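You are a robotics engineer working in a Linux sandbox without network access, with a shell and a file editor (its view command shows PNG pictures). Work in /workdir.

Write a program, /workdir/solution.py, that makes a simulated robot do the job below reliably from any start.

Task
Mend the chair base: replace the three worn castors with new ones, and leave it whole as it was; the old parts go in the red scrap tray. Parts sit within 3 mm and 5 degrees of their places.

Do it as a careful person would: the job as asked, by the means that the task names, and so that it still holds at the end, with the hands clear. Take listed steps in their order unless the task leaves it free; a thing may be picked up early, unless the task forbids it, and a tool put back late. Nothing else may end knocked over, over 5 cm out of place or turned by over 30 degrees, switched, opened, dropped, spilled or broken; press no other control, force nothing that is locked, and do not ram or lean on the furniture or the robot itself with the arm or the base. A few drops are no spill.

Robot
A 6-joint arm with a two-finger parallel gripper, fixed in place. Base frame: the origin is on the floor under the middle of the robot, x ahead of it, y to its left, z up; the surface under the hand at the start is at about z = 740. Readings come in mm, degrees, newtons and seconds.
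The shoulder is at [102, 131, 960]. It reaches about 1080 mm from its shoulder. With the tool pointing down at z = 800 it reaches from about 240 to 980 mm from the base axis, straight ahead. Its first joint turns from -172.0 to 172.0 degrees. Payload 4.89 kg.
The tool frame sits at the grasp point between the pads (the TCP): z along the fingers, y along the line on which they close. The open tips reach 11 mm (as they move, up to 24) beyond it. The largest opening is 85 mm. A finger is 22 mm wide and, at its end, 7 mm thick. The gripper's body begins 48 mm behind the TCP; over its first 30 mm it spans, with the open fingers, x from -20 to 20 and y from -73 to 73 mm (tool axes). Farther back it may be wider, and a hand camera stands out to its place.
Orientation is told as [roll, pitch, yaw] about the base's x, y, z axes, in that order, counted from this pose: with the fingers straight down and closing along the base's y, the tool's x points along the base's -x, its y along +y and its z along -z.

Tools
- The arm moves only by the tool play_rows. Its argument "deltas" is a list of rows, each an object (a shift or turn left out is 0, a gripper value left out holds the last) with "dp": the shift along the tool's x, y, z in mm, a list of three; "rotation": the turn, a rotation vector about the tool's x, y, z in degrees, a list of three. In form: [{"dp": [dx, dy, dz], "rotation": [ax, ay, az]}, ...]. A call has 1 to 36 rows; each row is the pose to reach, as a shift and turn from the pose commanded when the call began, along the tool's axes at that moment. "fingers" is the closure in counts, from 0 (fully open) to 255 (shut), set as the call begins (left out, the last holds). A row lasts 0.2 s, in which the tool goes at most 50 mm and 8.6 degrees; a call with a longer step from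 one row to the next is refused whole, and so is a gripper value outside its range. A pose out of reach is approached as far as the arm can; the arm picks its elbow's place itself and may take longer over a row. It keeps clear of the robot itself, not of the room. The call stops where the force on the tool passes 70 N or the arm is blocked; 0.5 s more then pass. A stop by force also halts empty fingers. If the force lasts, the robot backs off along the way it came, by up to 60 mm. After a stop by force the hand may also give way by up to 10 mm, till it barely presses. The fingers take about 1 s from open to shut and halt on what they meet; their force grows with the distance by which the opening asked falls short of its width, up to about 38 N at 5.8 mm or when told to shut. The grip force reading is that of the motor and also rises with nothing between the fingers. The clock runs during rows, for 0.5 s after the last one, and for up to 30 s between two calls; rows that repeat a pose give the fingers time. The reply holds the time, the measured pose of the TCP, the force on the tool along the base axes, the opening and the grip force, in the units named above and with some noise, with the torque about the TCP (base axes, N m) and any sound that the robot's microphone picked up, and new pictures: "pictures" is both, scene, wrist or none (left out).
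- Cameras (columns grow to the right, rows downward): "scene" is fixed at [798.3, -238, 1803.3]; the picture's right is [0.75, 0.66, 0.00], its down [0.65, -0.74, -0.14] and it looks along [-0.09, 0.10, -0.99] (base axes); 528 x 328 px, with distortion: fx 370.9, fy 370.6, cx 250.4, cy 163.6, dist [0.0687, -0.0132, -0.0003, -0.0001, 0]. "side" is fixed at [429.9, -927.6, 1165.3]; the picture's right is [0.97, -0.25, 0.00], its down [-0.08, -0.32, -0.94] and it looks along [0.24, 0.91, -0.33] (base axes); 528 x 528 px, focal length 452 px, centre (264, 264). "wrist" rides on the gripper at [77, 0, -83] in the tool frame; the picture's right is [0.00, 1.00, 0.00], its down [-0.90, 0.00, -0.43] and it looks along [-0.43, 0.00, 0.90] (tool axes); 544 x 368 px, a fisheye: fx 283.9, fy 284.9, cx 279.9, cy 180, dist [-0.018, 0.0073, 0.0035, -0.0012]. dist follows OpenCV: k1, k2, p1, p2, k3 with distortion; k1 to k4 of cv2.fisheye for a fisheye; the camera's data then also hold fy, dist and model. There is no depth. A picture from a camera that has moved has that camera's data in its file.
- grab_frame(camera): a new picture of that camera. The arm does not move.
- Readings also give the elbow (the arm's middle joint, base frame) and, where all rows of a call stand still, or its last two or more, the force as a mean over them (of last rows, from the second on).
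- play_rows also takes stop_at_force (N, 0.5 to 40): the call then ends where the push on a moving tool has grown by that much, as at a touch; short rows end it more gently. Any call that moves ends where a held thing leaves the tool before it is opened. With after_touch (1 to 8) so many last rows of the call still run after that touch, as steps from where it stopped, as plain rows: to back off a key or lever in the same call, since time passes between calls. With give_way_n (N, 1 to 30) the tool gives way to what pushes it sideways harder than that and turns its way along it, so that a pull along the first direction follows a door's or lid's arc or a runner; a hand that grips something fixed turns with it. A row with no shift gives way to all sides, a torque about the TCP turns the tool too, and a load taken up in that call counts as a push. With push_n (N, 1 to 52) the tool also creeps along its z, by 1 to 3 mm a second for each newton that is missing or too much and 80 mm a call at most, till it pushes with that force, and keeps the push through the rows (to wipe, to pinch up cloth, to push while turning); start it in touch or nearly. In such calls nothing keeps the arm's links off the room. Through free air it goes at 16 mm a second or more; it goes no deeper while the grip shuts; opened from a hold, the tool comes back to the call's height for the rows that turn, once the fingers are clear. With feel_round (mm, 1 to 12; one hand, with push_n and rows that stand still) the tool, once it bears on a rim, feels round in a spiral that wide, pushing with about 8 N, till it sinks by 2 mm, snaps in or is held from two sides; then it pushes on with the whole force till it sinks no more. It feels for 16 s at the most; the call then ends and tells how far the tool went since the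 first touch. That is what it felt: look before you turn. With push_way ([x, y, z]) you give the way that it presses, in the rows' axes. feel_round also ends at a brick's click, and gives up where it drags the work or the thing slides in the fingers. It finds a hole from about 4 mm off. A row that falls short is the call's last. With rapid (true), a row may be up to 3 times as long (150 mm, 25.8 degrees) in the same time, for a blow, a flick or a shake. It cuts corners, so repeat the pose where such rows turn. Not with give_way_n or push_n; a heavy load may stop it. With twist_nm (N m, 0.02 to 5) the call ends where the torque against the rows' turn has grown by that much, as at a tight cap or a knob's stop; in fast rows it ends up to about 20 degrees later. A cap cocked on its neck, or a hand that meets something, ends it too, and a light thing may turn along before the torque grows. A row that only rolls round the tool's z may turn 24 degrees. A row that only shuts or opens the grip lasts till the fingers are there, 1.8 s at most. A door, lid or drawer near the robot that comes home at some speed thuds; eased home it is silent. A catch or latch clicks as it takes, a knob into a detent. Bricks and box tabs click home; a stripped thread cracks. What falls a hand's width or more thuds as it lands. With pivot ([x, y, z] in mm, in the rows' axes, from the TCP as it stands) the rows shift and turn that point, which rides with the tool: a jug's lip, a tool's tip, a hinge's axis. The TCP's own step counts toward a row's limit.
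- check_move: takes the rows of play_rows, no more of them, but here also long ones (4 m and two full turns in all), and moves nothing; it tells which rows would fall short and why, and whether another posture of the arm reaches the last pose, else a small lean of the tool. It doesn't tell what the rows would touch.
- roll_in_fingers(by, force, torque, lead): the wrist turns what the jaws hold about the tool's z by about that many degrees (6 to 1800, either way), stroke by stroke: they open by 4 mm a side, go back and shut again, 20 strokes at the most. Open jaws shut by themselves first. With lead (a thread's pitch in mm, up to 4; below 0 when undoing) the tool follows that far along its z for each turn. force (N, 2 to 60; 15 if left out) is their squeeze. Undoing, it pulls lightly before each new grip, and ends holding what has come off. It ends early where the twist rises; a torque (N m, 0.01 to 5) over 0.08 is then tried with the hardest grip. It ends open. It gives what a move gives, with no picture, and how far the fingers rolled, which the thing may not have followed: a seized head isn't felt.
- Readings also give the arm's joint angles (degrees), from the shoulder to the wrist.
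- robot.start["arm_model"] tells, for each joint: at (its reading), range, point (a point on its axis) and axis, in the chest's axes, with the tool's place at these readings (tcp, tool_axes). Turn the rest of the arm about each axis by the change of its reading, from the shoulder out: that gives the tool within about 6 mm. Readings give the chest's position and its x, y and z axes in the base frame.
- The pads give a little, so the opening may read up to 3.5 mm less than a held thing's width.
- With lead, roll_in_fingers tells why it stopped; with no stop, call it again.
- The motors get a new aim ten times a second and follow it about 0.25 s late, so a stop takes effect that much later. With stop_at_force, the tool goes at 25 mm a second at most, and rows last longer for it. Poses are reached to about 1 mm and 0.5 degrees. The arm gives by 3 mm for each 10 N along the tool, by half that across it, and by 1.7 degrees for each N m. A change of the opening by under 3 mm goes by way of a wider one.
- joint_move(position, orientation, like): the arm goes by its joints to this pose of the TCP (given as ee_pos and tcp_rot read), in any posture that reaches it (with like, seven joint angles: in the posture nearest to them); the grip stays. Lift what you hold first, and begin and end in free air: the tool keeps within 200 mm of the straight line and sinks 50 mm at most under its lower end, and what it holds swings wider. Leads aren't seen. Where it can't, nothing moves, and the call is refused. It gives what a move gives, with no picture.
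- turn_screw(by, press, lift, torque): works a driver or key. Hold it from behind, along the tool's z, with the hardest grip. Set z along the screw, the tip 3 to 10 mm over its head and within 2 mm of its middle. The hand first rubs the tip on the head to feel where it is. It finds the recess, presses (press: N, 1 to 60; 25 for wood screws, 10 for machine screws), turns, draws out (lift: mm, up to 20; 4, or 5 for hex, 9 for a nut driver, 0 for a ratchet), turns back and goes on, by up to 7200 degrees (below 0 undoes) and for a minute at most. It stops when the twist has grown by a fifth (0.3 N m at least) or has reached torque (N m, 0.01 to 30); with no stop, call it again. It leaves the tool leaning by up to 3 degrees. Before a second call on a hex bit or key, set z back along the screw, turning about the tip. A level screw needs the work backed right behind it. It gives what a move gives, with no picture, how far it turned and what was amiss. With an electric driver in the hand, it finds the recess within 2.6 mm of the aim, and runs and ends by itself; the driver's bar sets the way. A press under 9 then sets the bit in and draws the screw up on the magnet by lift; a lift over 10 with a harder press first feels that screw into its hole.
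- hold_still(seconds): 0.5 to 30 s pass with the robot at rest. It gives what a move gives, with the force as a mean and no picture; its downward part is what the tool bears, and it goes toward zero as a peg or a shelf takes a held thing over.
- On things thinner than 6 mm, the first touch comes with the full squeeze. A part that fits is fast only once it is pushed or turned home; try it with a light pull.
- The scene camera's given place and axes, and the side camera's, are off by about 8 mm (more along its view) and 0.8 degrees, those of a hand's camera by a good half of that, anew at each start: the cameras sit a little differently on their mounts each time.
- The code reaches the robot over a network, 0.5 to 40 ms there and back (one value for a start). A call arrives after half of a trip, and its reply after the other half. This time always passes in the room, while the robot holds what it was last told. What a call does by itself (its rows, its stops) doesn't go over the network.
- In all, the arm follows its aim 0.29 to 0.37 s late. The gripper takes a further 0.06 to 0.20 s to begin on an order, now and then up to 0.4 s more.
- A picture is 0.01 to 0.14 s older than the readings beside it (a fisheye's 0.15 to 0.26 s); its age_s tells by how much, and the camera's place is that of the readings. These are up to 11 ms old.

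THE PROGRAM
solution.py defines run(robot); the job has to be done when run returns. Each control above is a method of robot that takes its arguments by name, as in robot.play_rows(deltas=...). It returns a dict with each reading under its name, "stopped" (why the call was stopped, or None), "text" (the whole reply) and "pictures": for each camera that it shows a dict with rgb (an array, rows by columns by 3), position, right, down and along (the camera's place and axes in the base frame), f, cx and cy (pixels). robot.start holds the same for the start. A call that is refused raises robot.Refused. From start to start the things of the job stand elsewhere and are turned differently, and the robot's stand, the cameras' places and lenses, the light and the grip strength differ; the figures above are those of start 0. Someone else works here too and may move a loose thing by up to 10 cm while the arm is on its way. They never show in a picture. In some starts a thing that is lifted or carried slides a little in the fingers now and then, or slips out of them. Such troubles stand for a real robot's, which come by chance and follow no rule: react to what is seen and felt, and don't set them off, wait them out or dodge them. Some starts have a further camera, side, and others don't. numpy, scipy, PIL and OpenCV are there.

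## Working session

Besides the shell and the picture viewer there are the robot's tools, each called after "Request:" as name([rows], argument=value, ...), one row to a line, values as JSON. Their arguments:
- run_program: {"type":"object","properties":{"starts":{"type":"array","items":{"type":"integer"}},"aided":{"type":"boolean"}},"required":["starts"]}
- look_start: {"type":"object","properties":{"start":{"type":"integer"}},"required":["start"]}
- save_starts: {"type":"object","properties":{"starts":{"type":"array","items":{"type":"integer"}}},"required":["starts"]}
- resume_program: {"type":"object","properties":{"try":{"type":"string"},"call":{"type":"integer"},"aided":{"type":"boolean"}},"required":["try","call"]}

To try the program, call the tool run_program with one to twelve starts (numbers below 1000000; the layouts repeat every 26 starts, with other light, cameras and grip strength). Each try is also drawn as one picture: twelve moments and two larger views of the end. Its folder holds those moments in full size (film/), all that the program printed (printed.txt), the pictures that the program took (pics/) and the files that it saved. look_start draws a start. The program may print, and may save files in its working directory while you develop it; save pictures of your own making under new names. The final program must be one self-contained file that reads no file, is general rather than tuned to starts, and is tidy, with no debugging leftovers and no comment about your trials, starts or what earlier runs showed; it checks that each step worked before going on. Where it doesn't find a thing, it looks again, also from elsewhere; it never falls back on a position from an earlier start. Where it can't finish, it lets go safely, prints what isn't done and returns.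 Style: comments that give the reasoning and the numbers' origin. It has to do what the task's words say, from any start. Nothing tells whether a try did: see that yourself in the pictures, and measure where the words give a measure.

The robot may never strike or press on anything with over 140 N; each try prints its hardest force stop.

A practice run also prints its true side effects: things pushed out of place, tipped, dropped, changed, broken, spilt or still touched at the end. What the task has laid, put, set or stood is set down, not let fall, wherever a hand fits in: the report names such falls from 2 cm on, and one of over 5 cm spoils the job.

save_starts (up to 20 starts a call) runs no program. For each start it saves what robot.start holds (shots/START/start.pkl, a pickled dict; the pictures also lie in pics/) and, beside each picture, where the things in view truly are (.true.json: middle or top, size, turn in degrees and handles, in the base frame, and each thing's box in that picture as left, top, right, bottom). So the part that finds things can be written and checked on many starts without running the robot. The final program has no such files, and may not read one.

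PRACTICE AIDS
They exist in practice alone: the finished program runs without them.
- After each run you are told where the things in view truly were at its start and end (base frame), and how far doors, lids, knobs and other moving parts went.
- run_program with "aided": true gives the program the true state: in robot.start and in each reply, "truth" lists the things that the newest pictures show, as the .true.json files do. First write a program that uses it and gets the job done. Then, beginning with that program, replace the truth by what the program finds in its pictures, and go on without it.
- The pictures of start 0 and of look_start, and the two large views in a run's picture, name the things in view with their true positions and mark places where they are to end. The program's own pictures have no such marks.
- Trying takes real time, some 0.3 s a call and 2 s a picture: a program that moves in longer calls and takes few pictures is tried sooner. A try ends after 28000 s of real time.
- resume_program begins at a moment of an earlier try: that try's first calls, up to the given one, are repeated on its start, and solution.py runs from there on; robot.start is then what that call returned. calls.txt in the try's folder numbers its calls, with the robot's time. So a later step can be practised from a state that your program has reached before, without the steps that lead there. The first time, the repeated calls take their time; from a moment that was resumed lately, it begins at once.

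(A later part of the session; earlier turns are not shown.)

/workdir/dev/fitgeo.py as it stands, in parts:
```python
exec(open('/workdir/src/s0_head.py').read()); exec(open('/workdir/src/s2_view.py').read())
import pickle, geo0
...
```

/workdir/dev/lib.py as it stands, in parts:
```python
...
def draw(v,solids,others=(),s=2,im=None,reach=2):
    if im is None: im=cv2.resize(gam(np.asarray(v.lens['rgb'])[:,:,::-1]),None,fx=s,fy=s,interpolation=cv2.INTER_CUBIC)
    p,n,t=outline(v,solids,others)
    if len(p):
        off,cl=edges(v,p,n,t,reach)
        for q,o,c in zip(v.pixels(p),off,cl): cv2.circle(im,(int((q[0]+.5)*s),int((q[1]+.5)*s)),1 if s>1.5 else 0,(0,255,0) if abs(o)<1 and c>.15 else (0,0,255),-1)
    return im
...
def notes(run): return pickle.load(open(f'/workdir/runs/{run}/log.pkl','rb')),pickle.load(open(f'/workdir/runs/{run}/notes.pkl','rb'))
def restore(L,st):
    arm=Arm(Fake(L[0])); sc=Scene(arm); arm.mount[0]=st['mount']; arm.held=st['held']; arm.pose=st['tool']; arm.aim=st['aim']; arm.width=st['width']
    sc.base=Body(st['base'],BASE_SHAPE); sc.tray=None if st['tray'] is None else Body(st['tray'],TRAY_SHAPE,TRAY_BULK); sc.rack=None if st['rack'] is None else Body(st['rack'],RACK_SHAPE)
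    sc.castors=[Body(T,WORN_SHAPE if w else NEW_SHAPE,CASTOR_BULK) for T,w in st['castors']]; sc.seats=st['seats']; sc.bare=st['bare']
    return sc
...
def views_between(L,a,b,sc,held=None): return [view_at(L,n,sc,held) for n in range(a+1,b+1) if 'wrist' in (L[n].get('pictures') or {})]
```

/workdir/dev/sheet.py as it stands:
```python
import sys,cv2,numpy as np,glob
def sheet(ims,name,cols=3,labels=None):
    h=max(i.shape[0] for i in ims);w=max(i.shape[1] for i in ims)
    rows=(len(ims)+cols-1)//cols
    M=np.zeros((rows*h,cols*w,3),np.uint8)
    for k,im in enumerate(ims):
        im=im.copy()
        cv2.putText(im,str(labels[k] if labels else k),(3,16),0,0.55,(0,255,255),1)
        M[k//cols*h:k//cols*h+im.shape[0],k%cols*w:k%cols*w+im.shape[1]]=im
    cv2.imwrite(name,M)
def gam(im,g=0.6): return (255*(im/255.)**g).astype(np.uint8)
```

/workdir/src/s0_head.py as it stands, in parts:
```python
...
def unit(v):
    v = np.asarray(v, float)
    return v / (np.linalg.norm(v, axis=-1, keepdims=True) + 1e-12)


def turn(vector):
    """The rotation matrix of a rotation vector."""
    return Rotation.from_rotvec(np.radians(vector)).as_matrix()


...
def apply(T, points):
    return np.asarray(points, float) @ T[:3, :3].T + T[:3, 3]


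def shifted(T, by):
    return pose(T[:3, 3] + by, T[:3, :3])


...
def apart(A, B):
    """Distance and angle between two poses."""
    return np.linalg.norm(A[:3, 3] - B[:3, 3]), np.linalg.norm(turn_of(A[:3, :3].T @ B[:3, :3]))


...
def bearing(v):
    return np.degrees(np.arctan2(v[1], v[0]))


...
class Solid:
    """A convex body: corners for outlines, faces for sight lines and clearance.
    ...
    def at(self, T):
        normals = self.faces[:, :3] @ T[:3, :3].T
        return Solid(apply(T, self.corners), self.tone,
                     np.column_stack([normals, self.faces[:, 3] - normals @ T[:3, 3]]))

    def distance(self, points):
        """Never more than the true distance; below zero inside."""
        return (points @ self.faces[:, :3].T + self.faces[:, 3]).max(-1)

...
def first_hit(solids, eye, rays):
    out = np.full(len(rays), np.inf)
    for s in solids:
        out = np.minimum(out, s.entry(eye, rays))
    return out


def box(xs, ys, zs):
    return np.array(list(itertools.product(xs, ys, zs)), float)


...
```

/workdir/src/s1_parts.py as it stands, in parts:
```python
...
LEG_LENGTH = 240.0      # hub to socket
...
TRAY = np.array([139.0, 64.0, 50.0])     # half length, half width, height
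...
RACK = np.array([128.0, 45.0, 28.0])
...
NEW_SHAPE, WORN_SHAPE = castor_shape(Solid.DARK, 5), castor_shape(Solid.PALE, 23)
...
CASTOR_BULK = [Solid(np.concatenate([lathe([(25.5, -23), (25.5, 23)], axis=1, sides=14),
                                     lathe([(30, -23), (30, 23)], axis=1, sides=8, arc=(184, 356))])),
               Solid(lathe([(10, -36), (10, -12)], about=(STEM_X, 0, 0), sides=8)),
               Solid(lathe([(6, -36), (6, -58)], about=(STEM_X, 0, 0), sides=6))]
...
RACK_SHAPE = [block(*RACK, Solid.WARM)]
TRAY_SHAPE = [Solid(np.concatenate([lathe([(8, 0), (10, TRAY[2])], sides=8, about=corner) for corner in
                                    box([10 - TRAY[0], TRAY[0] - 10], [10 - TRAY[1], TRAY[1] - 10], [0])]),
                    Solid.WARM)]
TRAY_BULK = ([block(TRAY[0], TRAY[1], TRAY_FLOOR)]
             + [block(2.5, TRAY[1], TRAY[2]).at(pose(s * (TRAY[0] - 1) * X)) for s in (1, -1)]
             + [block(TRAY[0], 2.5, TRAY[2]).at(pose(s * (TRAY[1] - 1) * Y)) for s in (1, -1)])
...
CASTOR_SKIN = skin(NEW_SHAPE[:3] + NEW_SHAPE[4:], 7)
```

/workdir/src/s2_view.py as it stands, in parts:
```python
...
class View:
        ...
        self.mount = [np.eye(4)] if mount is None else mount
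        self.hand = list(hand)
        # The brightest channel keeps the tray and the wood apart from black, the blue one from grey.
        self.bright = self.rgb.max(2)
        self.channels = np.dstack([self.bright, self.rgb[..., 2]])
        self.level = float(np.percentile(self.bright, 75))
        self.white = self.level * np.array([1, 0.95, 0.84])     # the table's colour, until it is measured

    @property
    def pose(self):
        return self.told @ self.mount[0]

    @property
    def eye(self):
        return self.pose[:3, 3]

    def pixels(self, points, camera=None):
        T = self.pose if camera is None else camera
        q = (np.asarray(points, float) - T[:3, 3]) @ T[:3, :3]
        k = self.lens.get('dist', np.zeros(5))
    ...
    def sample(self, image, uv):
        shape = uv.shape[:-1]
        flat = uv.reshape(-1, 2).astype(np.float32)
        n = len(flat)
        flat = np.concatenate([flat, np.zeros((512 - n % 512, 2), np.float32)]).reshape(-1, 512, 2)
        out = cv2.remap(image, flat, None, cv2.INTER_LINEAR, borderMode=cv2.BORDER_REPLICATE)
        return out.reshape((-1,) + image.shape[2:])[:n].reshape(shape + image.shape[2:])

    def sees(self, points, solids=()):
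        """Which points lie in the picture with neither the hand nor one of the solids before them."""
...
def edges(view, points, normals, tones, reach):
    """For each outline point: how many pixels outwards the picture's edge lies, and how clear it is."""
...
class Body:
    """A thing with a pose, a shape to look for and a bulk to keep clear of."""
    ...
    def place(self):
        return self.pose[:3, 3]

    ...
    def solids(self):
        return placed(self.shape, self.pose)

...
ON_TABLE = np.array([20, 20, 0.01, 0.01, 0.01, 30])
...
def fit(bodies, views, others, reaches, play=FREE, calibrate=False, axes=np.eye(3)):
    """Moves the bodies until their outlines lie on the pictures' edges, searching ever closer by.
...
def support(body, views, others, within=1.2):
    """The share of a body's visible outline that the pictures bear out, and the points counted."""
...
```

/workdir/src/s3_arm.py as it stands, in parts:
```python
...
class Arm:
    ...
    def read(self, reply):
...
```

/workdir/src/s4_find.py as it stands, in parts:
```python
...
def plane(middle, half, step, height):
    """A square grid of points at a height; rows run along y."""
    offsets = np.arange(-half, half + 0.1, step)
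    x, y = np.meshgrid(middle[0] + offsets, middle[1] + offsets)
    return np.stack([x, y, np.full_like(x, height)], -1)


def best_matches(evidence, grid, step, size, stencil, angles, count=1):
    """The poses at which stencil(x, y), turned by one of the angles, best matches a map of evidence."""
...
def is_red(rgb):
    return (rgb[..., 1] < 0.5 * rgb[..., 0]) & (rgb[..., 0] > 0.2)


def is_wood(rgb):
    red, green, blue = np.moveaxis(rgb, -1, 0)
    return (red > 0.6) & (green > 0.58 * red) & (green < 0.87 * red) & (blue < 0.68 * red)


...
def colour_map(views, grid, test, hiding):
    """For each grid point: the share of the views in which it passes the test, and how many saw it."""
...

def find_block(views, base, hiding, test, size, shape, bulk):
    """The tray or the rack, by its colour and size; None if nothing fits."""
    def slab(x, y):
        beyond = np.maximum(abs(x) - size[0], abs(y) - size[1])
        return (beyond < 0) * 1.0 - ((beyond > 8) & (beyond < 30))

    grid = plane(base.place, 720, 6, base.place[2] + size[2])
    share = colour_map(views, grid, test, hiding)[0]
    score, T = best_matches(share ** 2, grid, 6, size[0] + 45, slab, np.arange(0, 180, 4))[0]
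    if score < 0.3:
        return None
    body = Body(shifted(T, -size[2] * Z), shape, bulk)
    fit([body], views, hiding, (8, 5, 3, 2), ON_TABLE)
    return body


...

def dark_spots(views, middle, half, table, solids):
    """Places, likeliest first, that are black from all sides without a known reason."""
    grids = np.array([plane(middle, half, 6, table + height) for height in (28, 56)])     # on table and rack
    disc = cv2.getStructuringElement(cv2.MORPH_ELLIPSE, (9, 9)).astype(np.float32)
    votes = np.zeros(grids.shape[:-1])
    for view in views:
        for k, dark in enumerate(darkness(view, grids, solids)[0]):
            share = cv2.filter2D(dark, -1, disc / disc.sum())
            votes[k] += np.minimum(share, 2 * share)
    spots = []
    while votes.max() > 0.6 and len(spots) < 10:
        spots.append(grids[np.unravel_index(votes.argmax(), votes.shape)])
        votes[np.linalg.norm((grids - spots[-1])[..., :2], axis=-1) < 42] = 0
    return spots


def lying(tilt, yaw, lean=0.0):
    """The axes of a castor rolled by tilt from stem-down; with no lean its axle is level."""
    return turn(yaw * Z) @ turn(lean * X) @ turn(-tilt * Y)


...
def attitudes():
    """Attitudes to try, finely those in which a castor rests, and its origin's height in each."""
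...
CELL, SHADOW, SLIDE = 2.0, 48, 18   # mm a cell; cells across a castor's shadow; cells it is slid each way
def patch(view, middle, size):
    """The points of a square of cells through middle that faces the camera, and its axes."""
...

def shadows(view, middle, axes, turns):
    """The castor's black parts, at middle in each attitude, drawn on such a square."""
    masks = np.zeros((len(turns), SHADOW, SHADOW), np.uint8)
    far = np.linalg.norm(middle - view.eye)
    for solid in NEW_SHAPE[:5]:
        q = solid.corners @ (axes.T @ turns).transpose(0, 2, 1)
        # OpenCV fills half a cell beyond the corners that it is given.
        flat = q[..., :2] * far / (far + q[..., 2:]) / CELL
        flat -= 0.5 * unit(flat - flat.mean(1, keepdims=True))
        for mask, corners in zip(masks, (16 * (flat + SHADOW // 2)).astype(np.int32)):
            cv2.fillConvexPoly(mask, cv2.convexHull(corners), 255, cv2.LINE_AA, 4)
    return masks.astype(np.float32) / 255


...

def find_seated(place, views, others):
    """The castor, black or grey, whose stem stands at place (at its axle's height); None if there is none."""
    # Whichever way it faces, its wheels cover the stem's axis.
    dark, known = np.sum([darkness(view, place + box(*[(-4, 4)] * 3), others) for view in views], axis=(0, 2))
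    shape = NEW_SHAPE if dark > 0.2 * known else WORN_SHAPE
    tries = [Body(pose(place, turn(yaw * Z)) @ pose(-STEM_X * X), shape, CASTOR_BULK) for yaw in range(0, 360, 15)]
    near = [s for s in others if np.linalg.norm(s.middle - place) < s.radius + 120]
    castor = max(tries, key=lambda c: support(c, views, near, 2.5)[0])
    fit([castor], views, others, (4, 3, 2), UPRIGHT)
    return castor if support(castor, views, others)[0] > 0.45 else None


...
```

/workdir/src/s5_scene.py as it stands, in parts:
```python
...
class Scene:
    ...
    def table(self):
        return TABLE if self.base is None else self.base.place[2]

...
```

View /workdir/dev/a.png

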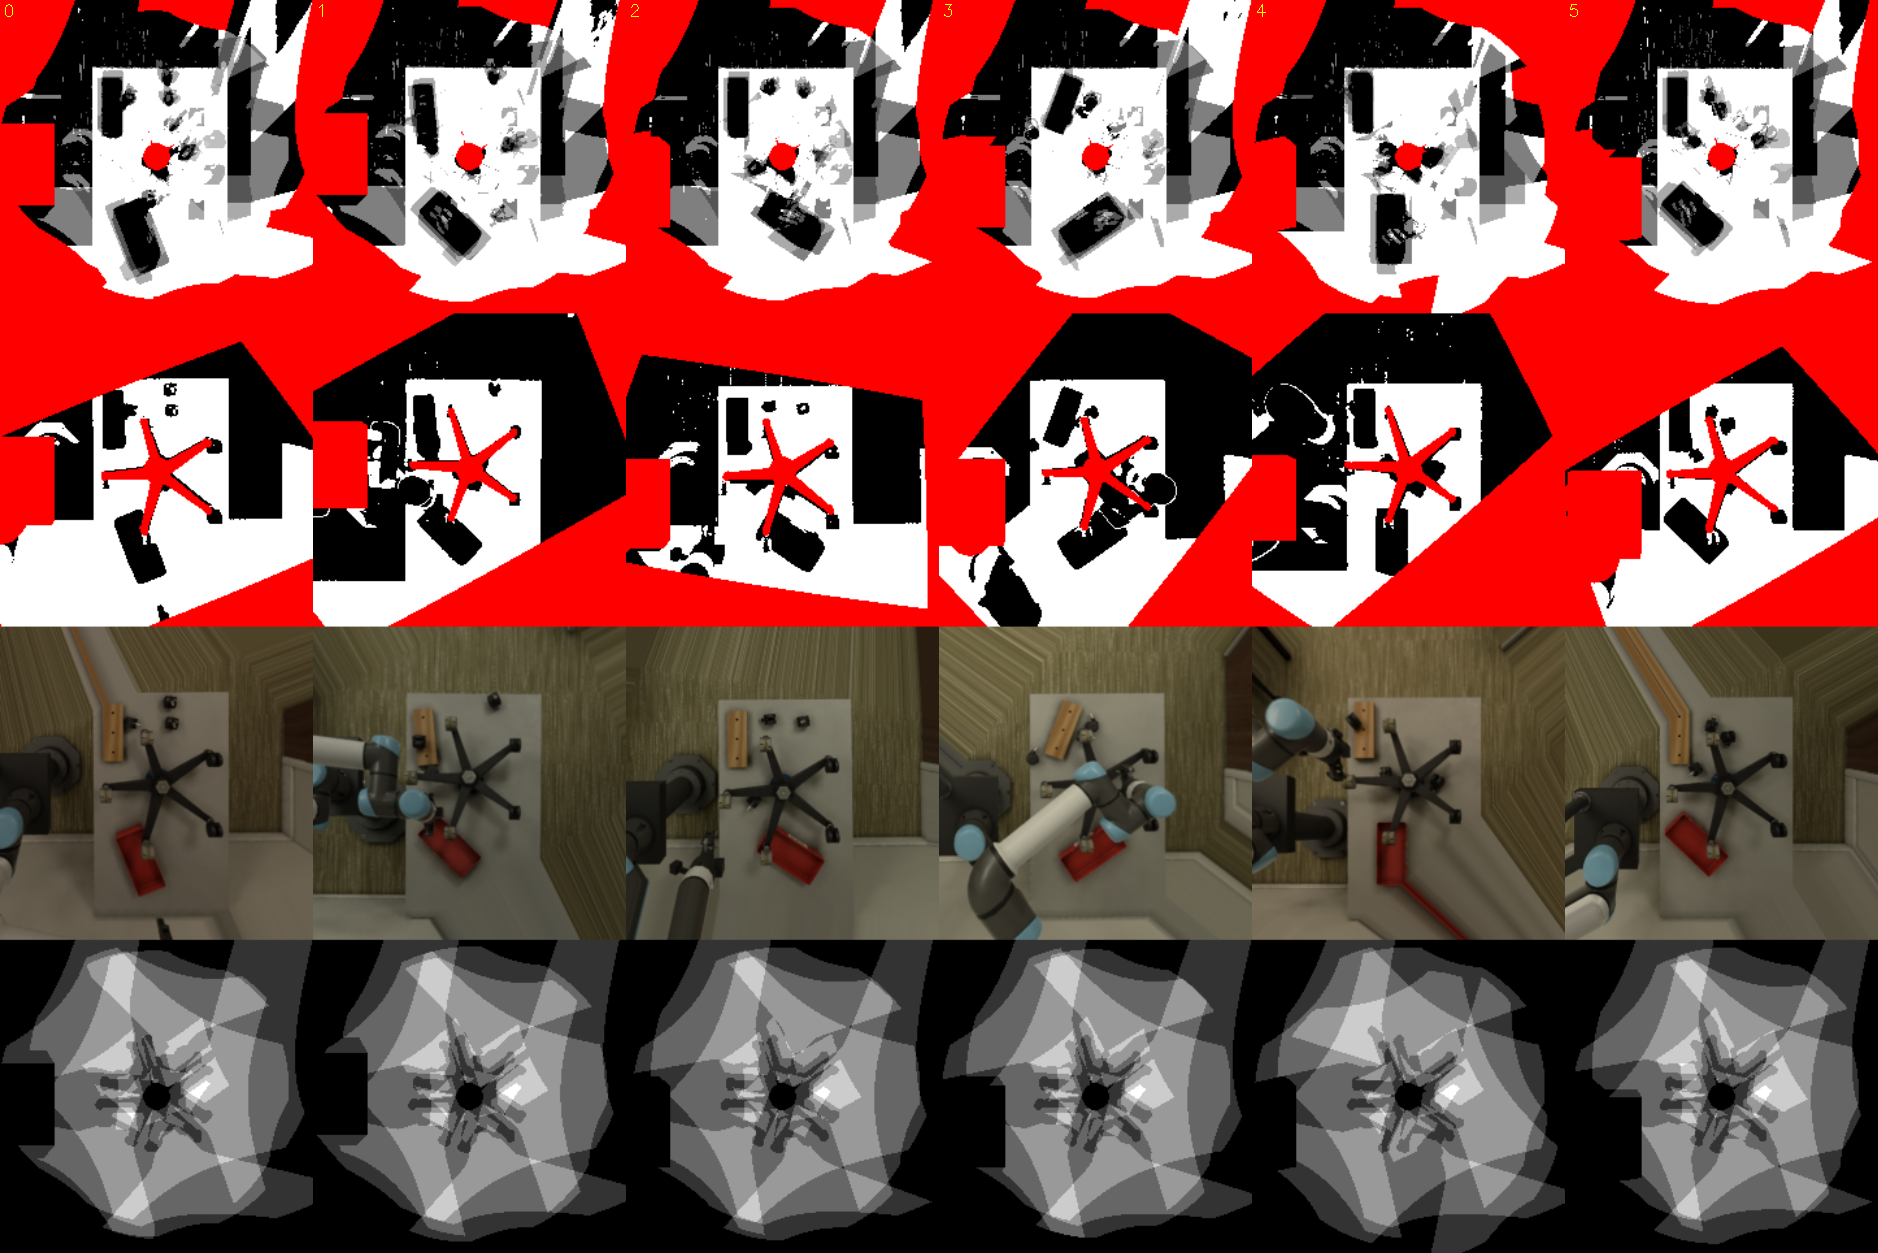

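```bash
cd /workdir && cp -r src src_bak1 && export OMP_NUM_THREADS=1 OPENBLAS_NUM_THREADS=1 && python - <<'E'
import re
p='src/s4_find.py'; s=open(p).read()

s=s.replace('''def find_block(views, base, hiding, test, size, shape, bulk):
    """The tray or the rack, by its colour and size; None if nothing fits."""
    def slab(x, y):
        beyond = np.maximum(abs(x) - size[0], abs(y) - size[1])
        return (beyond < 0) * 1.0 - ((beyond > 8) & (beyond < 30))

    grid = plane(base.place, 720, 6, base.place[2] + size[2])
    share = colour_map(views, grid, test, hiding)[0]
    score, T = best_matches(share ** 2, grid, 6, size[0] + 45, slab, np.arange(0, 180, 4))[0]
    if score < 0.3:
        return None
    body = Body(shifted(T, -size[2] * Z), shape, bulk)
    fit([body], views, hiding, (8, 5, 3, 2), ON_TABLE)
    return body
''','''def find_top(views, hub, hiding):
    """The space over the table: the smallest rectangle round the hub outside which little is bare."""
    share, seen = colour_map(views, plane(hub, 660, 6, hub[2]), is_bare, hiding)
    radii = np.arange(LEG_LENGTH, 601, 4)
    bands = box(radii, np.arange(-240, 241, 12), [0]).reshape(len(radii), -1, 3)
    rims = []
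    for angle in range(0, 360, 2):
        column, row = np.moveaxis(np.round((bands @ turn(-angle * Z))[..., :2] / 6).astype(int) + 110, -1, 0)
        bare = (share[row, column] > 0.9).sum(1) / np.maximum((seen[row, column] > 0).sum(1), 1)
        rims.append(radii[np.argmax((bare < 0.2) | (radii == radii[-1]))])
    rims = np.reshape(rims, (4, 45))
    best = rims.sum(0).argmin()
    ahead, left, behind, right = rims[:, best]
    return Solid(box([-behind, ahead], [-right, left], [-900, 900])).at(pose(hub, turn(2 * best * Z)))


def find_block(views, grid, top, hiding, test, size, shape, bulk):
    """The tray or the rack, by its colour and size; None if nothing fits. The grid lies on the table."""
    def slab(x, y):
        beyond = np.maximum(abs(x) - size[0], abs(y) - size[1])
        return (beyond < 0) * 1.0 - ((beyond > 8) & (beyond < 30))

    share = colour_map(views, grid + size[2] * Z, test, hiding)[0] * (top.distance(grid) < 40)
    tries = []
    for score, T in best_matches(share ** 2, grid, 6, size[0] + 45, slab, np.arange(0, 180, 4), 2):
        if score > 0.25:
            body = Body(T, shape, bulk)
            fit([body], views, hiding, (8, 5, 3, 2), ON_TABLE)
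            tries.append((support(body, views, hiding, 2)[0], body))
    share, body = max(tries, key=lambda pair: pair[0], default=(0, None))
    return body if share > 0.3 else None
''')

a=s.index('def dark_spots'); b=s.index('def lying')
s=s[:a]+'''def greyness(view, points, solids):
    """As darkness, for a worn castor: it is all that is neither smooth like the table, nor red, nor wood."""
    flat = points.reshape(-1, 3)
    uv = view.pixels(flat)
    rgb = view.sample(view.rgb, uv) / view.white
    grey = np.where(is_red(rgb) | is_wood(rgb), -1, 2 * view.sample(view.roughness, uv) - 0.5)
    ok = view.sees(flat, solids)
    # The outlines of other things behind it are rough too, but red does not count anyway.
    ok[ok] = np.isinf(first_hit([s for s in solids if s.tone != Solid.WARM], view.eye, unit(flat[ok] - view.eye)))
    return (grey * ok).reshape(points.shape[:-1]), ok.reshape(points.shape[:-1])


def spots(cue, views, grid, top, solids):
    """Places, likeliest first, at which the cue holds from all sides without a known reason."""
    grids = np.array([grid + height * Z for height in (28, 56)])     # a castor's middle on table and rack
    disc = cv2.getStructuringElement(cv2.MORPH_ELLIPSE, (9, 9)).astype(np.float32)
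    votes = np.zeros(grids.shape[:-1])
    over = top.distance(grid) < 40
    for view in views:
        for k, level in enumerate(grids):
            value, known = np.zeros((2,) + over.shape)
            value[over], known[over] = cue(view, level[over], solids)
            if cue is greyness:
                value *= cv2.erode(known, np.ones((3, 3)))
            share = cv2.filter2D(value, -1, disc / disc.sum())
            votes[k] += np.minimum(share, 2 * share) * (top.distance(grid) < 10)
    found = []
    while votes.max() > 0.4 and len(found) < 8:
        found.append(grids[np.unravel_index(votes.argmax(), votes.shape)])
        spots.votes = getattr(spots, 'votes', []) + [votes.max()]
        votes[np.linalg.norm((grids - found[-1])[..., :2], axis=-1) < 42] = 0
    return found


'''+s[b:]
open(p,'w').write(s)

p='src/s2_view.py'; s=open(p).read()
s=s.replace('''    @property
    def pose(self):
        return self.told @ self.mount[0]
''','''    @functools.cached_property
    def roughness(self):
        """From 0 on the smooth table, grain and soft shadows included, to 1 among sharp edges."""
        soft = cv2.GaussianBlur(self.rgb[..., 2], (0, 0), 0.7)
        bend = abs(soft - cv2.GaussianBlur(soft, (0, 0), 1.6)) / self.level
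        return cv2.GaussianBlur(np.clip(bend / 0.012 - 0.3, 0, 1), (0, 0), 1.5)

    @property
    def pose(self):
        return self.told @ self.mount[0]
''')
open(p,'w').write(s)
E
cd dev && cat > w4.py <<'E'
from lib import *
ims=[]
for s in (5,6,8,9,13,14):
    L,N=notes(f'013_start{s}')
    st=[x for x in N if x['name']=='dropped'][0]
    sc=restore(L,st); V=views_between(L,st['call'],st['after']['call'],sc); t0=time.time()
    sc.tray=sc.rack=None; hid=sc.solids()
    top=find_top(V,sc.base.place,hid); g=plane(sc.base.place,660,6,sc.table)
    print(s,'top',top.low[:2].round(),top.high[:2].round(),'%.1fs'%(time.time()-t0))
    sc.tray=find_block(V,g,top,hid,is_red,TRAY,TRAY_SHAPE,TRAY_BULK); sc.rack=find_block(V,g,top,hid,is_wood,RACK,RACK_SHAPE,None)
    print('  tray',sc.tray.place,support(sc.tray,V,hid,2),'rack',sc.rack.place,support(sc.rack,V,hid,2),'%.1fs'%(time.time()-t0))
    T=np.array([x['args'][0] for x in N if x['name']=='close'])
    spots.votes=[]
    for k,sp in enumerate(spots(greyness,V,g,top,sc.solids())): print('   ',sp.round(),'v %.2f'%spots.votes[k],'d %.0f'%np.linalg.norm((T-sp)[:,:2],axis=1).min())
    print('  %.1fs'%(time.time()-t0))
    ims+= [(np.dstack([v.roughness]*3)*255).astype(np.uint8)[::1,::1] for v in V[:3]]
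sheet([cv2.resize(i,None,fx=.6,fy=.6,interpolation=cv2.INTER_AREA) for i in ims],'a.png',6)
E
python w4.py
```

```text
5 top [ 354. -497.] [982. 515.] 0.3s
  tray [564.72 259.82 740.32] (np.float64(0.8158179384330264), 458) rack [ 449.38 -309.41  740.32] (np.float64(0.60325963079756), 373) 2.6s
    [ 792. -109.  796.] v 4.11 d 11
    [ 738. -235.  796.] v 3.10 d 1
    [ 822. -139.  768.] v 2.59 d 33
    [ 972. -439.  796.] v 2.48 d 310
    [ 432. -481.  768.] v 2.29 d 391
    [ 354. -289.  768.] v 2.24 d 387
    [ 624. -481.  768.] v 2.13 d 270
    [ 384. -445.  768.] v 2.10 d 411
  3.2s
6 top [ 282. -575.] [1212.  390.] 0.3s
  tray [575.21 255.35 739.78] (np.float64(0.387021869141619), 466) rack [ 449.89 -229.61  739.78] (np.float64(0.6157618520881634), 338) 2.3s
    [859. -77. 796.] v 3.14 d 20
    [ 973. -407.  768.] v 2.45 d 344
    [529. 229. 796.] v 2.40 d 12
    [775. 229. 796.] v 2.21 d 12
    [1051.  -77.  796.] v 2.01 d 209
    [ 697. -431.  768.] v 1.99 d 372
    [ 625. -431.  768.] v 1.97 d 406
    [ 853. -119.  768.] v 1.95 d 33
  2.9s
8 top [ 405. -593.] [1033.  415.] 0.4s
  tray [735.49 108.18 740.41] (np.float64(0.8202984674430766), 394) rack [ 500.24 -409.3   740.41] (np.float64(0.6164532069128232), 383) 2.6s
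    [ 885. -185.  796.] v 3.90 d 13
    [ 909. -221.  768.] v 3.00 d 31
    [ 489. -587.  768.] v 2.39 d 560
    [ 771. -581.  768.] v 2.39 d 403
    [ 729. -587.  768.] v 2.27 d 423
    [1029. -257.  768.] v 2.17 d 151
    [ 477. -545.  796.] v 2.13 d 541
    [ 669. -587.  768.] v 2.13 d 449
  3.2s
9 top [ 246. -646.] [980. 162.] 0.2s
  tray [583.5  125.48 740.18] (np.float64(0.8759188994567839), 462) rack [ 457.54 -422.73  740.19] (np.float64(0.7121314127763904), 374) 2.5s
    [ 845. -209.  768.] v 3.52 d 4
    [647.  91. 768.] v 2.60 d 9
    [ 671. -587.  768.] v 2.49 d 274
    [ 383. -587.  768.] v 2.41 d 400
    [ 575. -587.  768.] v 2.24 d 292
    [ 629. -587.  768.] v 2.21 d 278
    [ 299. -389.  768.] v 2.21 d 384
    [ 935. -257.  768.] v 2.14 d 99
  3.1s
13 top [ 406. -596.] [1034.  416.] 0.2s
  tray [622.67 131.86 740.15] (np.float64(0.8088946409983652), 421) rack [ 494.2  -428.19  740.15] (np.float64(0.7022367190875531), 365) 2.2s
    [ 484. -580.  768.] v 2.99 d 471
    [ 772. -586.  768.] v 2.60 d 513
    [ 460. -544.  796.] v 2.60 d 440
    [ 400. -388.  768.] v 2.50 d 318
    [ 526. -586.  768.] v 2.47 d 471
    [ 418. -544.  768.] v 2.46 d 452
    [ 670. -586.  768.] v 2.40 d 481
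    [1036. -328.  768.] v 2.39 d 515
  2.7s
14 top [ 190. -772.] [1111.  172.] 0.3s
  tray [425.36  28.48 740.46] (np.float64(0.9393945470667892), 455) rack [ 350.3  -459.82  740.46] (np.float64(0.7202912625657991), 385) 2.3s
    [393.  -1. 796.] v 2.85 d 14
    [ 753. -295.  768.] v 2.79 d 21
    [ 651. -409.  768.] v 2.47 d 21
    [ 441. -709.  796.] v 2.44 d 377
    [ 621. -631.  768.] v 2.39 d 242
    [ 525. -637.  768.] v 2.37 d 273
    [ 519. -697.  768.] v 2.36 d 331
    [ 579. -637.  768.] v 2.30 d 255
  2.9s
```

View /workdir/dev/a.png

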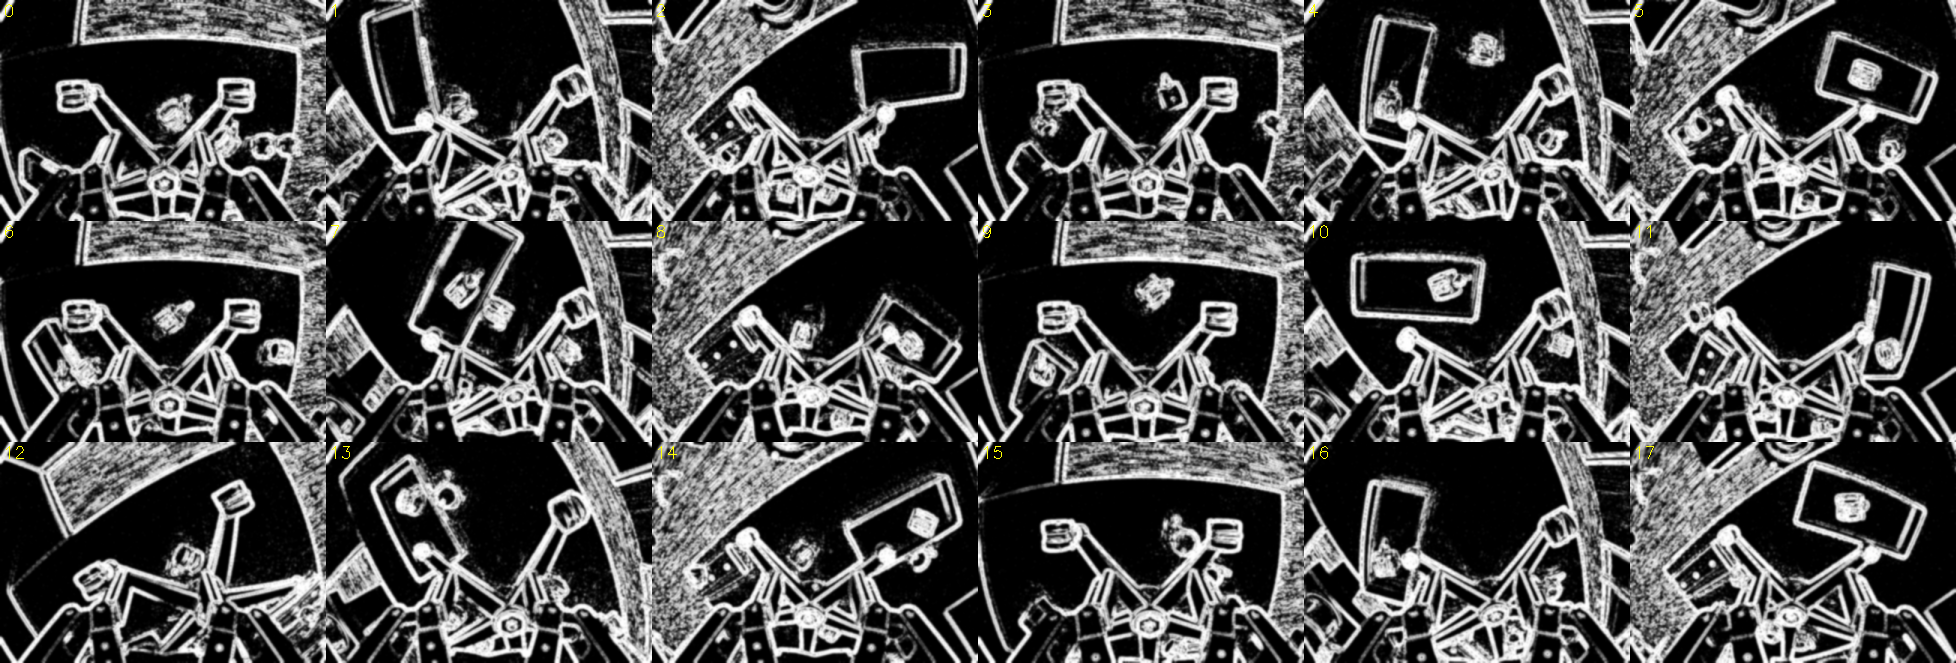

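```bash
cd /workdir && export OMP_NUM_THREADS=1 OPENBLAS_NUM_THREADS=1 && python - <<'E'
p='src/s4_find.py'; s=open(p).read()
a=s.index('def find_top'); b=s.index('def find_block')
s=s[:a]+'''def find_top(views, hub, hiding):
    """The space over the table: the rectangle round the hub at whose sides the bare ends most sharply."""
    share, seen = colour_map(views, plane(hub, 720, 6, hub[2]), is_bare, hiding)
    radii = np.arange(LEG_LENGTH, 620, 3)
    bands = box(radii, np.arange(-240, 241, 12), [0]).reshape(len(radii), -1, 3)
    sides = []
    for angle in range(360):
        column, row = np.moveaxis(np.round((bands @ turn(-angle * Z))[..., :2] / 6).astype(int) + 120, -1, 0)
        bare = (share[row, column] > 0.9).sum(1) / np.maximum((seen[row, column] > 0).sum(1), 1)
        # A side that meets a grey wall shows no rim; it is put at the end of the search.
        rim = np.argmax(np.append(bare[3:-3] < 0.25, True)) + 2
        sides.append((radii[rim], bare[rim - 2] - bare[rim + 2]))
    rims, drops = np.reshape(np.transpose(sides), (2, 4, 90))
    angle = drops.sum(0).argmax()
    ahead, left, behind, right = rims[:, angle]
    return Solid(box([-behind, ahead], [-right, left], [-900, 900])).at(pose(hub, turn(angle * Z)))


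'''+s[b:]
s=s.replace('''            if cue is greyness:
                value *= cv2.erode(known, np.ones((3, 3)))
''','''            if cue is greyness:
                # The floor is rough as well, so only what is seen against the table counts.
                behind = view.eye + (level - view.eye) * (view.eye[2] - grid[0, 0, 2]) / (view.eye[2] - level[0, 0, 2])
                value *= cv2.erode(known * (top.distance(behind) < -5), np.ones((3, 3)))
''')
open(p,'w').write(s)
E
cd dev && python w4.py; cat > w5.py <<'E'
from lib import *
L,N=notes('013_start6'); st=[x for x in N if x['name']=='dropped'][0]
sc=restore(L,st); V=views_between(L,st['call'],st['after']['call'],sc)
print(sc.tray.place,bearing(sc.tray.pose[:3,0]),{(tuple(t['centre']),t['yaw']) for v in V for t in v.truth if 'tray' in t['name'] and 'centre' in t}, {(tuple(t['centre']),t['yaw']) for t in L[0]['truth'] if 'tray' in t['name'] and 'centre' in t})
sc.tray=sc.rack=None; hid=sc.solids()
top=find_top(V,sc.base.place,hid); g=plane(sc.base.place,660,6,sc.table)
t=find_block(V,g,top,hid,is_red,TRAY,TRAY_SHAPE,TRAY_BULK); print(t.place,bearing(t.pose[:3,0]))
sheet([draw(v,t.solids(),hid,1) for v in V],'a.png',3)
E
python w5.py
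```

```text
5 top [ 360. -493.] [981. 524.] 0.4s
  tray [564.72 259.82 740.32] (np.float64(0.8158179384330264), 458) rack [ 449.38 -309.41  740.32] (np.float64(0.60325963079756), 373) 2.3s
    [ 792. -109.  796.] v 4.11 d 11
    [ 738. -235.  796.] v 3.10 d 1
    [ 822. -139.  768.] v 2.59 d 33
    [ 768. -265.  768.] v 1.43 d 42
    [636. 107. 796.] v 1.19 d 3
    [798. -67. 768.] v 1.11 d 46
    [834. -97. 768.] v 1.04 d 35
    [ 708. -205.  796.] v 1.00 d 43
  2.9s
6 top [ 347. -451.] [989. 580.] 0.3s
  tray [566.8  264.49 739.78] (np.float64(0.8547018533013507), 467) rack [ 449.89 -229.61  739.78] (np.float64(0.6157618520881634), 338) 2.3s
    [859. -77. 796.] v 3.14 d 20
    [529. 229. 796.] v 2.40 d 12
    [775. 229. 796.] v 2.21 d 12
    [ 853. -119.  768.] v 1.95 d 33
    [817. -83. 796.] v 1.65 d 26
    [ 895. -101.  768.] v 1.20 d 54
    [ 811. -125.  768.] v 1.09 d 48
    [817. 229. 768.] v 0.94 d 39
  2.9s
8 top [ 411. -590.] [1032.  424.] 0.3s
  tray [735.49 108.18 740.41] (np.float64(0.8202984674430766), 394) rack [ 500.24 -409.3   740.41] (np.float64(0.6164532069128232), 383) 2.1s
    [ 885. -185.  796.] v 3.90 d 13
    [ 909. -221.  768.] v 3.00 d 31
    [723.  91. 796.] v 1.98 d 13
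    [771.  19. 796.] v 1.94 d 9
    [ 843. -179.  796.] v 0.97 d 51
    [ 861. -221.  768.] v 0.94 d 38
    [ 519. -269.  768.] v 0.89 d 375
    [765. -23. 768.] v 0.77 d 40
  2.7s
9 top [ 311. -593.] [932. 424.] 0.4s
  tray [583.47 125.47 740.18] (np.float64(0.876838026483616), 462) rack [ 457.54 -422.73  740.19] (np.float64(0.7121314127763904), 374) 2.3s
    [ 845. -209.  768.] v 3.52 d 4
    [647.  91. 768.] v 2.60 d 9
    [ 683. -305.  796.] v 1.87 d 11
    [ 821. -173.  796.] v 1.84 d 45
    [ 875. -239.  768.] v 1.52 d 40
    [ 869. -173.  768.] v 1.39 d 40
    [ 431. -287.  768.] v 0.77 d 245
    [ 389. -299.  768.] v 0.67 d 286
  3.0s
13 top [ 412. -592.] [1033.  425.] 0.3s
  tray [622.67 131.86 740.15] (np.float64(0.8088946409983652), 421) rack [ 494.2  -428.19  740.15] (np.float64(0.7022367190875531), 365) 2.3s
    [ 580. -100.  768.] v 2.28 d 22
    [634. 164. 796.] v 2.06 d 12
    [ 580. -142.  796.] v 1.50 d 29
    [712. 146. 796.] v 1.49 d 19
    [712. 104. 796.] v 0.87 d 38
    [670. 188. 768.] v 0.82 d 31
    [754. 134. 768.] v 0.72 d 25
    [ 550. -520.  768.] v 0.69 d 404
  2.9s
14 top [ 248. -645.] [889. 380.] 0.4s
  tray [425.37  28.48 740.46] (np.float64(0.93946918139517), 455) rack [ 350.31 -459.86  740.46] (np.float64(0.7209058550845661), 385) 2.4s
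    [393.  -1. 796.] v 2.85 d 14
    [ 753. -295.  768.] v 2.79 d 21
    [ 651. -409.  768.] v 2.47 d 21
    [ 753. -337.  768.] v 1.19 d 29
    [ 711. -289.  796.] v 1.19 d 36
    [ 411. -433.  768.] v 1.16 d 235
    [ 645. -367.  768.] v 1.14 d 23
    [ 537. -457.  768.] v 0.78 d 124
  3.1s
[567.2  263.53 739.78] 44.05876129001681 {((568.0, 264.0, 765.0), 44.0)} {((568.0, 264.0, 765.0), 44.0)}
[566.8  264.49 739.78] 44.17743178576065
```

View /workdir/dev/a.png

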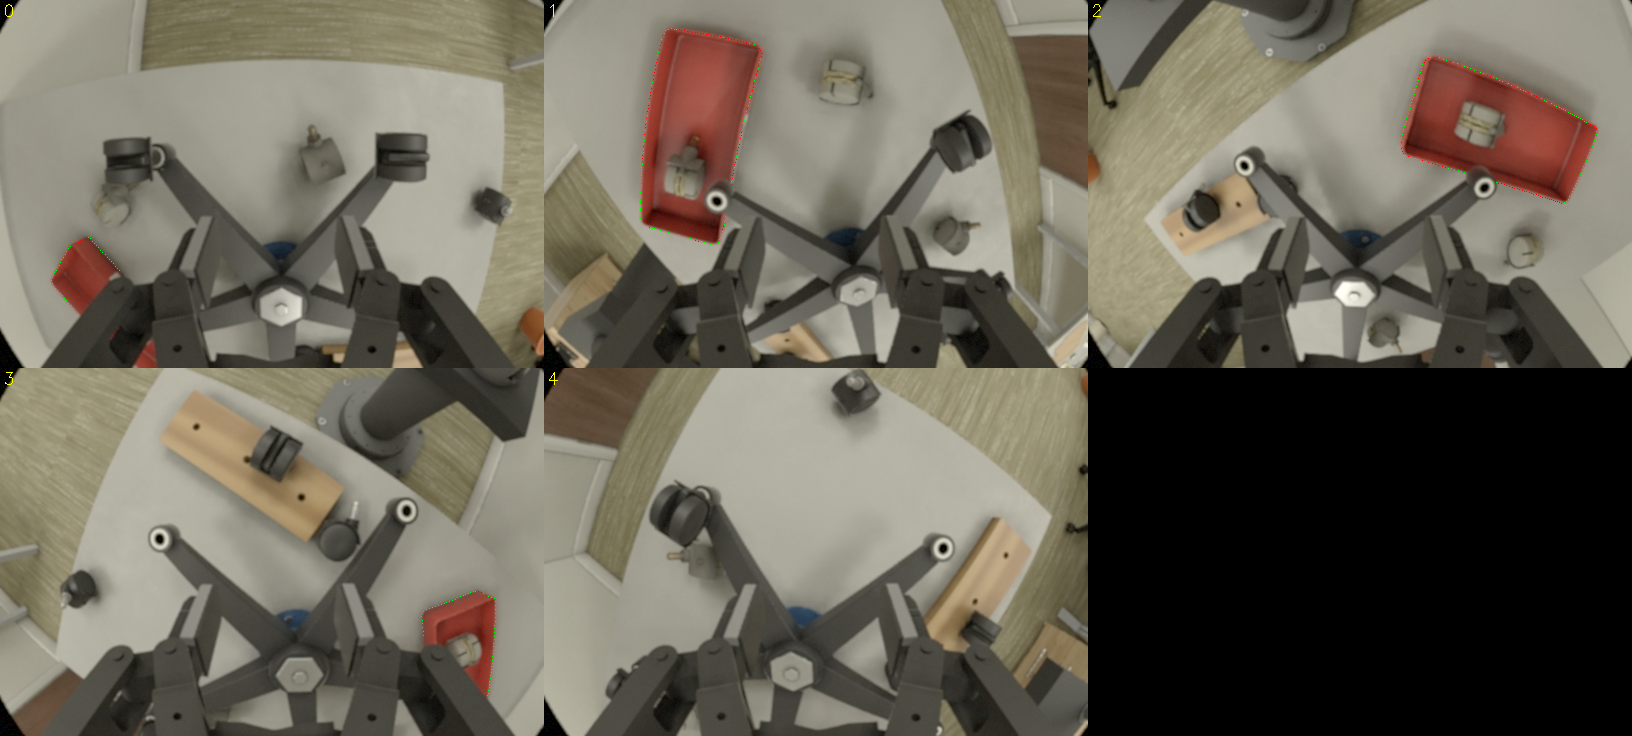

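```bash
cd /workdir && export OMP_NUM_THREADS=1 OPENBLAS_NUM_THREADS=1 && python - <<'E'
p='src/s4_find.py'; s=open(p).read()
a=s.index('def shadows'); b=s.index('def find_seated')
s=s[:a]+'''def shadows(view, middle, axes, turns, parts=NEW_SHAPE[:5]):
    """Parts of a castor (its black ones if left out), at middle in each attitude, drawn on such a square."""
    masks = np.zeros((len(turns), SHADOW, SHADOW), np.uint8)
    far = np.linalg.norm(middle - view.eye)
    for solid in parts:
        q = solid.corners @ (axes.T @ turns).transpose(0, 2, 1)
        # OpenCV fills half a cell beyond the corners that it is given.
        flat = q[..., :2] * far / (far + q[..., 2:]) / CELL
        flat -= 0.5 * unit(flat - flat.mean(1, keepdims=True))
        for mask, corners in zip(masks, (16 * (flat + SHADOW // 2)).astype(np.int32)):
            cv2.fillConvexPoly(mask, cv2.convexHull(corners), 255, cv2.LINE_AA, 4)
    return masks.astype(np.float32) / 255


def filled(cue, T, views, solids):
    """How far a cue holds where a castor at T would be, from -1 (not at all) to 1."""
    gained = possible = 0
    for view in views:
        points, axes = patch(view, T[:3, 3], SHADOW)
        (value, known), mask = cue(view, points, solids), shadows(view, T[:3, 3], axes, T[None, :3, :3])[0]
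        gained += (value * mask).sum()
        possible += (known * mask).sum()
    return gained / max(possible, 150)


def grain(image, full):
    """Which way edges run, whichever side is brighter: the doubled angle's cosine and sine, faded below full."""
    down, across = np.gradient(image, axis=(-2, -1))
    return np.array([across ** 2 - down ** 2, 2 * across * down]) / (across ** 2 + down ** 2 + full ** 2)


def clues(shape, view, spot, turns, solids):
    """Pairs of a map round the spot and a stencil for each attitude, whose product is high at the true pose."""
    points, axes = patch(view, spot, SHADOW + 2 * SLIDE)
    value, known = (darkness if shape is NEW_SHAPE else greyness)(view, points, solids)
    known = cv2.erode(known.astype(np.uint8), np.ones((3, 3)))
    bright, blue = np.moveaxis(view.sample(view.channels, view.pixels(points)) / view.level, -1, 0)
    if shape is WORN_SHAPE:
        masks = shadows(view, spot, axes, turns, shape)
        return axes, [(GREY_W * value, masks), *zip(known * grain(blue, GREY_F), grain(masks, 0.3))]
    # Black gets brighter outwards, and the flow across an outline is the sum of the divergence within.
    slope = np.array(np.gradient(bright))
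    slope *= known / np.hypot(np.hypot(*slope), 0.08)
    flow = np.gradient(slope[0], axis=0) + np.gradient(slope[1], axis=1)
    return axes, [(value + 15 * flow, shadows(view, spot, axes, turns))]

GREY_W, GREY_F = 0.1, 0.02

def guesses(shape, spot, views, solids, table, count):
    """Castor poses near a spot that fit the pictures best; no two of them alike."""
    turns, heights = attitudes()
    steps = np.arange(-22, 23, 2.0)
    # It lies on the table, or higher up where the rack or the tray bears it.
    moves = box(steps, steps, (0, 5, 11, 19, 28))
    rise = table + heights - spot[2]
    total = np.zeros((len(turns), len(moves)), np.float32)
    for view in views:
        axes, pairs = clues(shape, view, spot, turns, solids)
        scores = sum(stencils.reshape(len(turns), -1) @ np.lib.stride_tricks.sliding_window_view(
            clue.astype(np.float32), (SHADOW, SHADOW)).reshape(-1, SHADOW ** 2).T for clue, stencils in pairs)
        column, row = (np.clip(np.round((moves @ axes[:, k] + rise[:, None] * axes[2, k]) / CELL).astype(np.int32),
                               -SLIDE, SLIDE) + SLIDE for k in (0, 1))
        total += np.take_along_axis(scores, row * (2 * SLIDE + 1) + column, 1)
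    found = []
    for k in np.argsort(-total.max(1)):
        T = pose(spot + moves[total[k].argmax()] + rise[k] * Z, turns[k])
        if all(apart(T, other)[1] > 30 for other in found):
            found.append(T)
            if len(found) == count:
                break
    return found


def merit(castor, views, solids, table):
    """How well the pictures bear a castor out, from 0 to 1; a right pose gets 0.7 or more."""
    black = filled(darkness, castor.pose, views, solids)
    colour = np.clip(0.7 + 1.5 * (-black if castor.worn else black), 0, 1)
    sunk = max(table - 3 - apply(castor.pose, CASTOR_SKIN)[:, 2].min(), 0)
    return support(castor, views, solids)[0] * colour * np.exp(-sunk / 5)


def in_line(solids, views, spot):
    """The solids that lie near a sight line to the spot."""
    return [s for s in solids if any(
        np.linalg.norm(np.cross(s.middle - v.eye, unit(spot - v.eye))) < s.radius + 120 for v in views)]


def find_castor(shape, spot, views, solids, table, known=None):
    """The castor that best explains the pictures near a spot, with its merit."""
    solids = in_line(solids, views, spot)

    def tried(T):
        castor = Body(T, shape, CASTOR_BULK)
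        fit([castor], views, solids, (5, 4, 3, 2, 2))
        return merit(castor, views, solids, table), castor

    found = [] if known is None else [tried(known)]
    if not found or found[0][0] < 0.8:
        found += [tried(T) for T in guesses(shape, spot, views, solids, table, 6)]
    return max(found, key=lambda pair: pair[0])


'''+s[b:]
open(p,'w').write(s)
E
cd dev && cat > w6.py <<'E'
from lib import *
ims=[]
for s in map(int,sys.argv[1:]):
    L,N=notes(f'013_start{s}')
    st=[x for x in N if x['name']=='dropped'][0]
    sc=restore(L,st); OV=views_between(L,st['call'],st['after']['call'],sc); rng=np.random.default_rng(s)
    for st in N:
        if st['name']!='close': continue
        V=views_between(L,st['call'],st['after']['call'],sc); p=st['args'][0]
        t=[t for v in V for t in v.truth if t['name']=='worn castor' and 'centre' in t and np.linalg.norm(t['centre']-p)<3][0]
        spot=p+rng.uniform(-10,10,3); out=''
        for U in ([v for v in OV if v.sees(spot[None],sc.base.solids())[0]],V[:2],V):
            t0=time.time(); m,c=find_castor(WORN_SHAPE,spot,U,sc.solids(),sc.table); R=c.pose[:3,:3]
            out+=' | %d m%.2f b%.2f g%.2f e%.0f t%.0f'%(len(U),m,filled(darkness,c.pose,U,sc.solids()),filled(greyness,c.pose,U,sc.solids()),np.linalg.norm(c.place-17*R[:,2]-p),np.degrees(np.arccos(R[2,2])))
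        print(s,t['tilt'],out,'%.1fs'%(time.time()-t0),flush=True)
        for v in V:
            u,w=(1.5*v.pixels(p)).astype(int); ims.append(np.pad(draw(v,c.solids(),sc.solids(),1.5001),((120,120),(120,120),(0,0)))[w+15:w+225,u+15:u+225])
sheet(ims,'a%s.png'%sys.argv[1],9)
E
python w6.py 5 6 8 > l0 & python w6.py 9 13 14 > l1; wait; cat l0 l1; python -c "
import cv2,numpy as np; cv2.imwrite('a.png',np.vstack([cv2.imread('a5.png'),cv2.imread('a9.png')]))"
```

```text
5 43  | 5 m0.74 b-0.90 g0.89 e1 t43 | 2 m0.72 b-0.80 g0.41 e2 t42 | 3 m0.72 b-0.75 g0.50 e1 t43 2.1s
5 117  | 1 m0.71 b-0.89 g0.60 e3 t116 | 2 m0.74 b-0.76 g0.26 e1 t117 | 3 m0.71 b-0.81 g0.29 e1 t117 2.6s
5 42  | 3 m0.80 b-0.90 g0.95 e1 t42 | 2 m0.60 b-0.75 g0.76 e28 t137 | 3 m0.76 b-0.84 g0.68 e0 t42 3.1s
6 42  | 3 m0.69 b-1.00 g0.76 e1 t43 | 2 m0.55 b-0.97 g0.42 e26 t169 | 3 m0.67 b-0.97 g0.48 e1 t41 3.1s
6 142  | 5 m0.74 b-0.77 g0.50 e0 t141 | 2 m0.75 b-0.65 g0.20 e0 t141 | 3 m0.73 b-0.63 g0.20 e0 t141 2.2s
6 43  | 3 m0.66 b-0.98 g0.72 e2 t47 | 2 m0.64 b-0.92 g0.65 e1 t43 | 3 m0.64 b-0.92 g0.57 e0 t42 6.9s
8 71  | 3 m0.82 b-1.00 g0.83 e1 t71 | 2 m0.56 b-0.99 g0.40 e6 t44 | 3 m0.68 b-0.98 g0.48 e2 t71 6.0s
8 6  | 2 m0.61 b-1.00 g0.93 e15 t41 | 2 m0.66 b-0.93 g0.64 e5 t15 | 3 m0.62 b-0.95 g0.70 e25 t174 3.3s
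8 71  | 5 m0.75 b-0.81 g0.79 e1 t72 | 2 m0.65 b-0.90 g0.48 e3 t73 | 3 m0.57 b-0.89 g0.60 e6 t74 2.4s
9 117  | 2 m0.83 b-0.90 g0.75 e1 t117 | 2 m0.71 b-0.92 g0.37 e1 t117 | 3 m0.75 b-0.84 g0.42 e1 t117 2.1s
9 43  | 4 m0.75 b-0.99 g0.91 e1 t44 | 2 m0.74 b-0.95 g0.72 e1 t43 | 3 m0.72 b-0.97 g0.63 e1 t43 2.5s
9 71  | 3 m0.78 b-1.00 g0.90 e1 t71 | 2 m0.66 b-0.99 g0.26 e3 t76 | 3 m0.73 b-0.98 g0.37 e2 t71 4.1s
13 90  | 2 m0.76 b-0.99 g0.75 e1 t92 | 2 m0.76 b-0.87 g0.41 e2 t90 | 3 m0.76 b-0.87 g0.43 e2 t90 3.9s
13 117  | 3 m0.70 b-0.69 g0.67 e1 t117 | 2 m0.78 b-0.76 g0.43 e1 t117 | 3 m0.77 b-0.80 g0.37 e1 t117 5.1s
13 42  | 2 m0.83 b-0.99 g0.94 e1 t42 | 2 m0.76 b-0.94 g0.68 e1 t41 | 3 m0.77 b-0.91 g0.56 e1 t41 2.5s
14 42  | 3 m0.82 b-1.00 g0.91 e1 t42 | 2 m0.61 b-0.99 g0.58 e2 t47 | 3 m0.77 b-0.99 g0.48 e1 t41 2.4s
14 90  | 4 m0.82 b-0.87 g0.64 e1 t90 | 2 m0.79 b-0.81 g0.26 e1 t90 | 3 m0.79 b-0.76 g0.30 e1 t90 2.3s
14 90  | 3 m0.83 b-1.00 g0.78 e1 t92 | 2 m0.79 b-0.98 g0.26 e0 t90 | 3 m0.73 b-0.98 g0.27 e1 t93 2.2s
```

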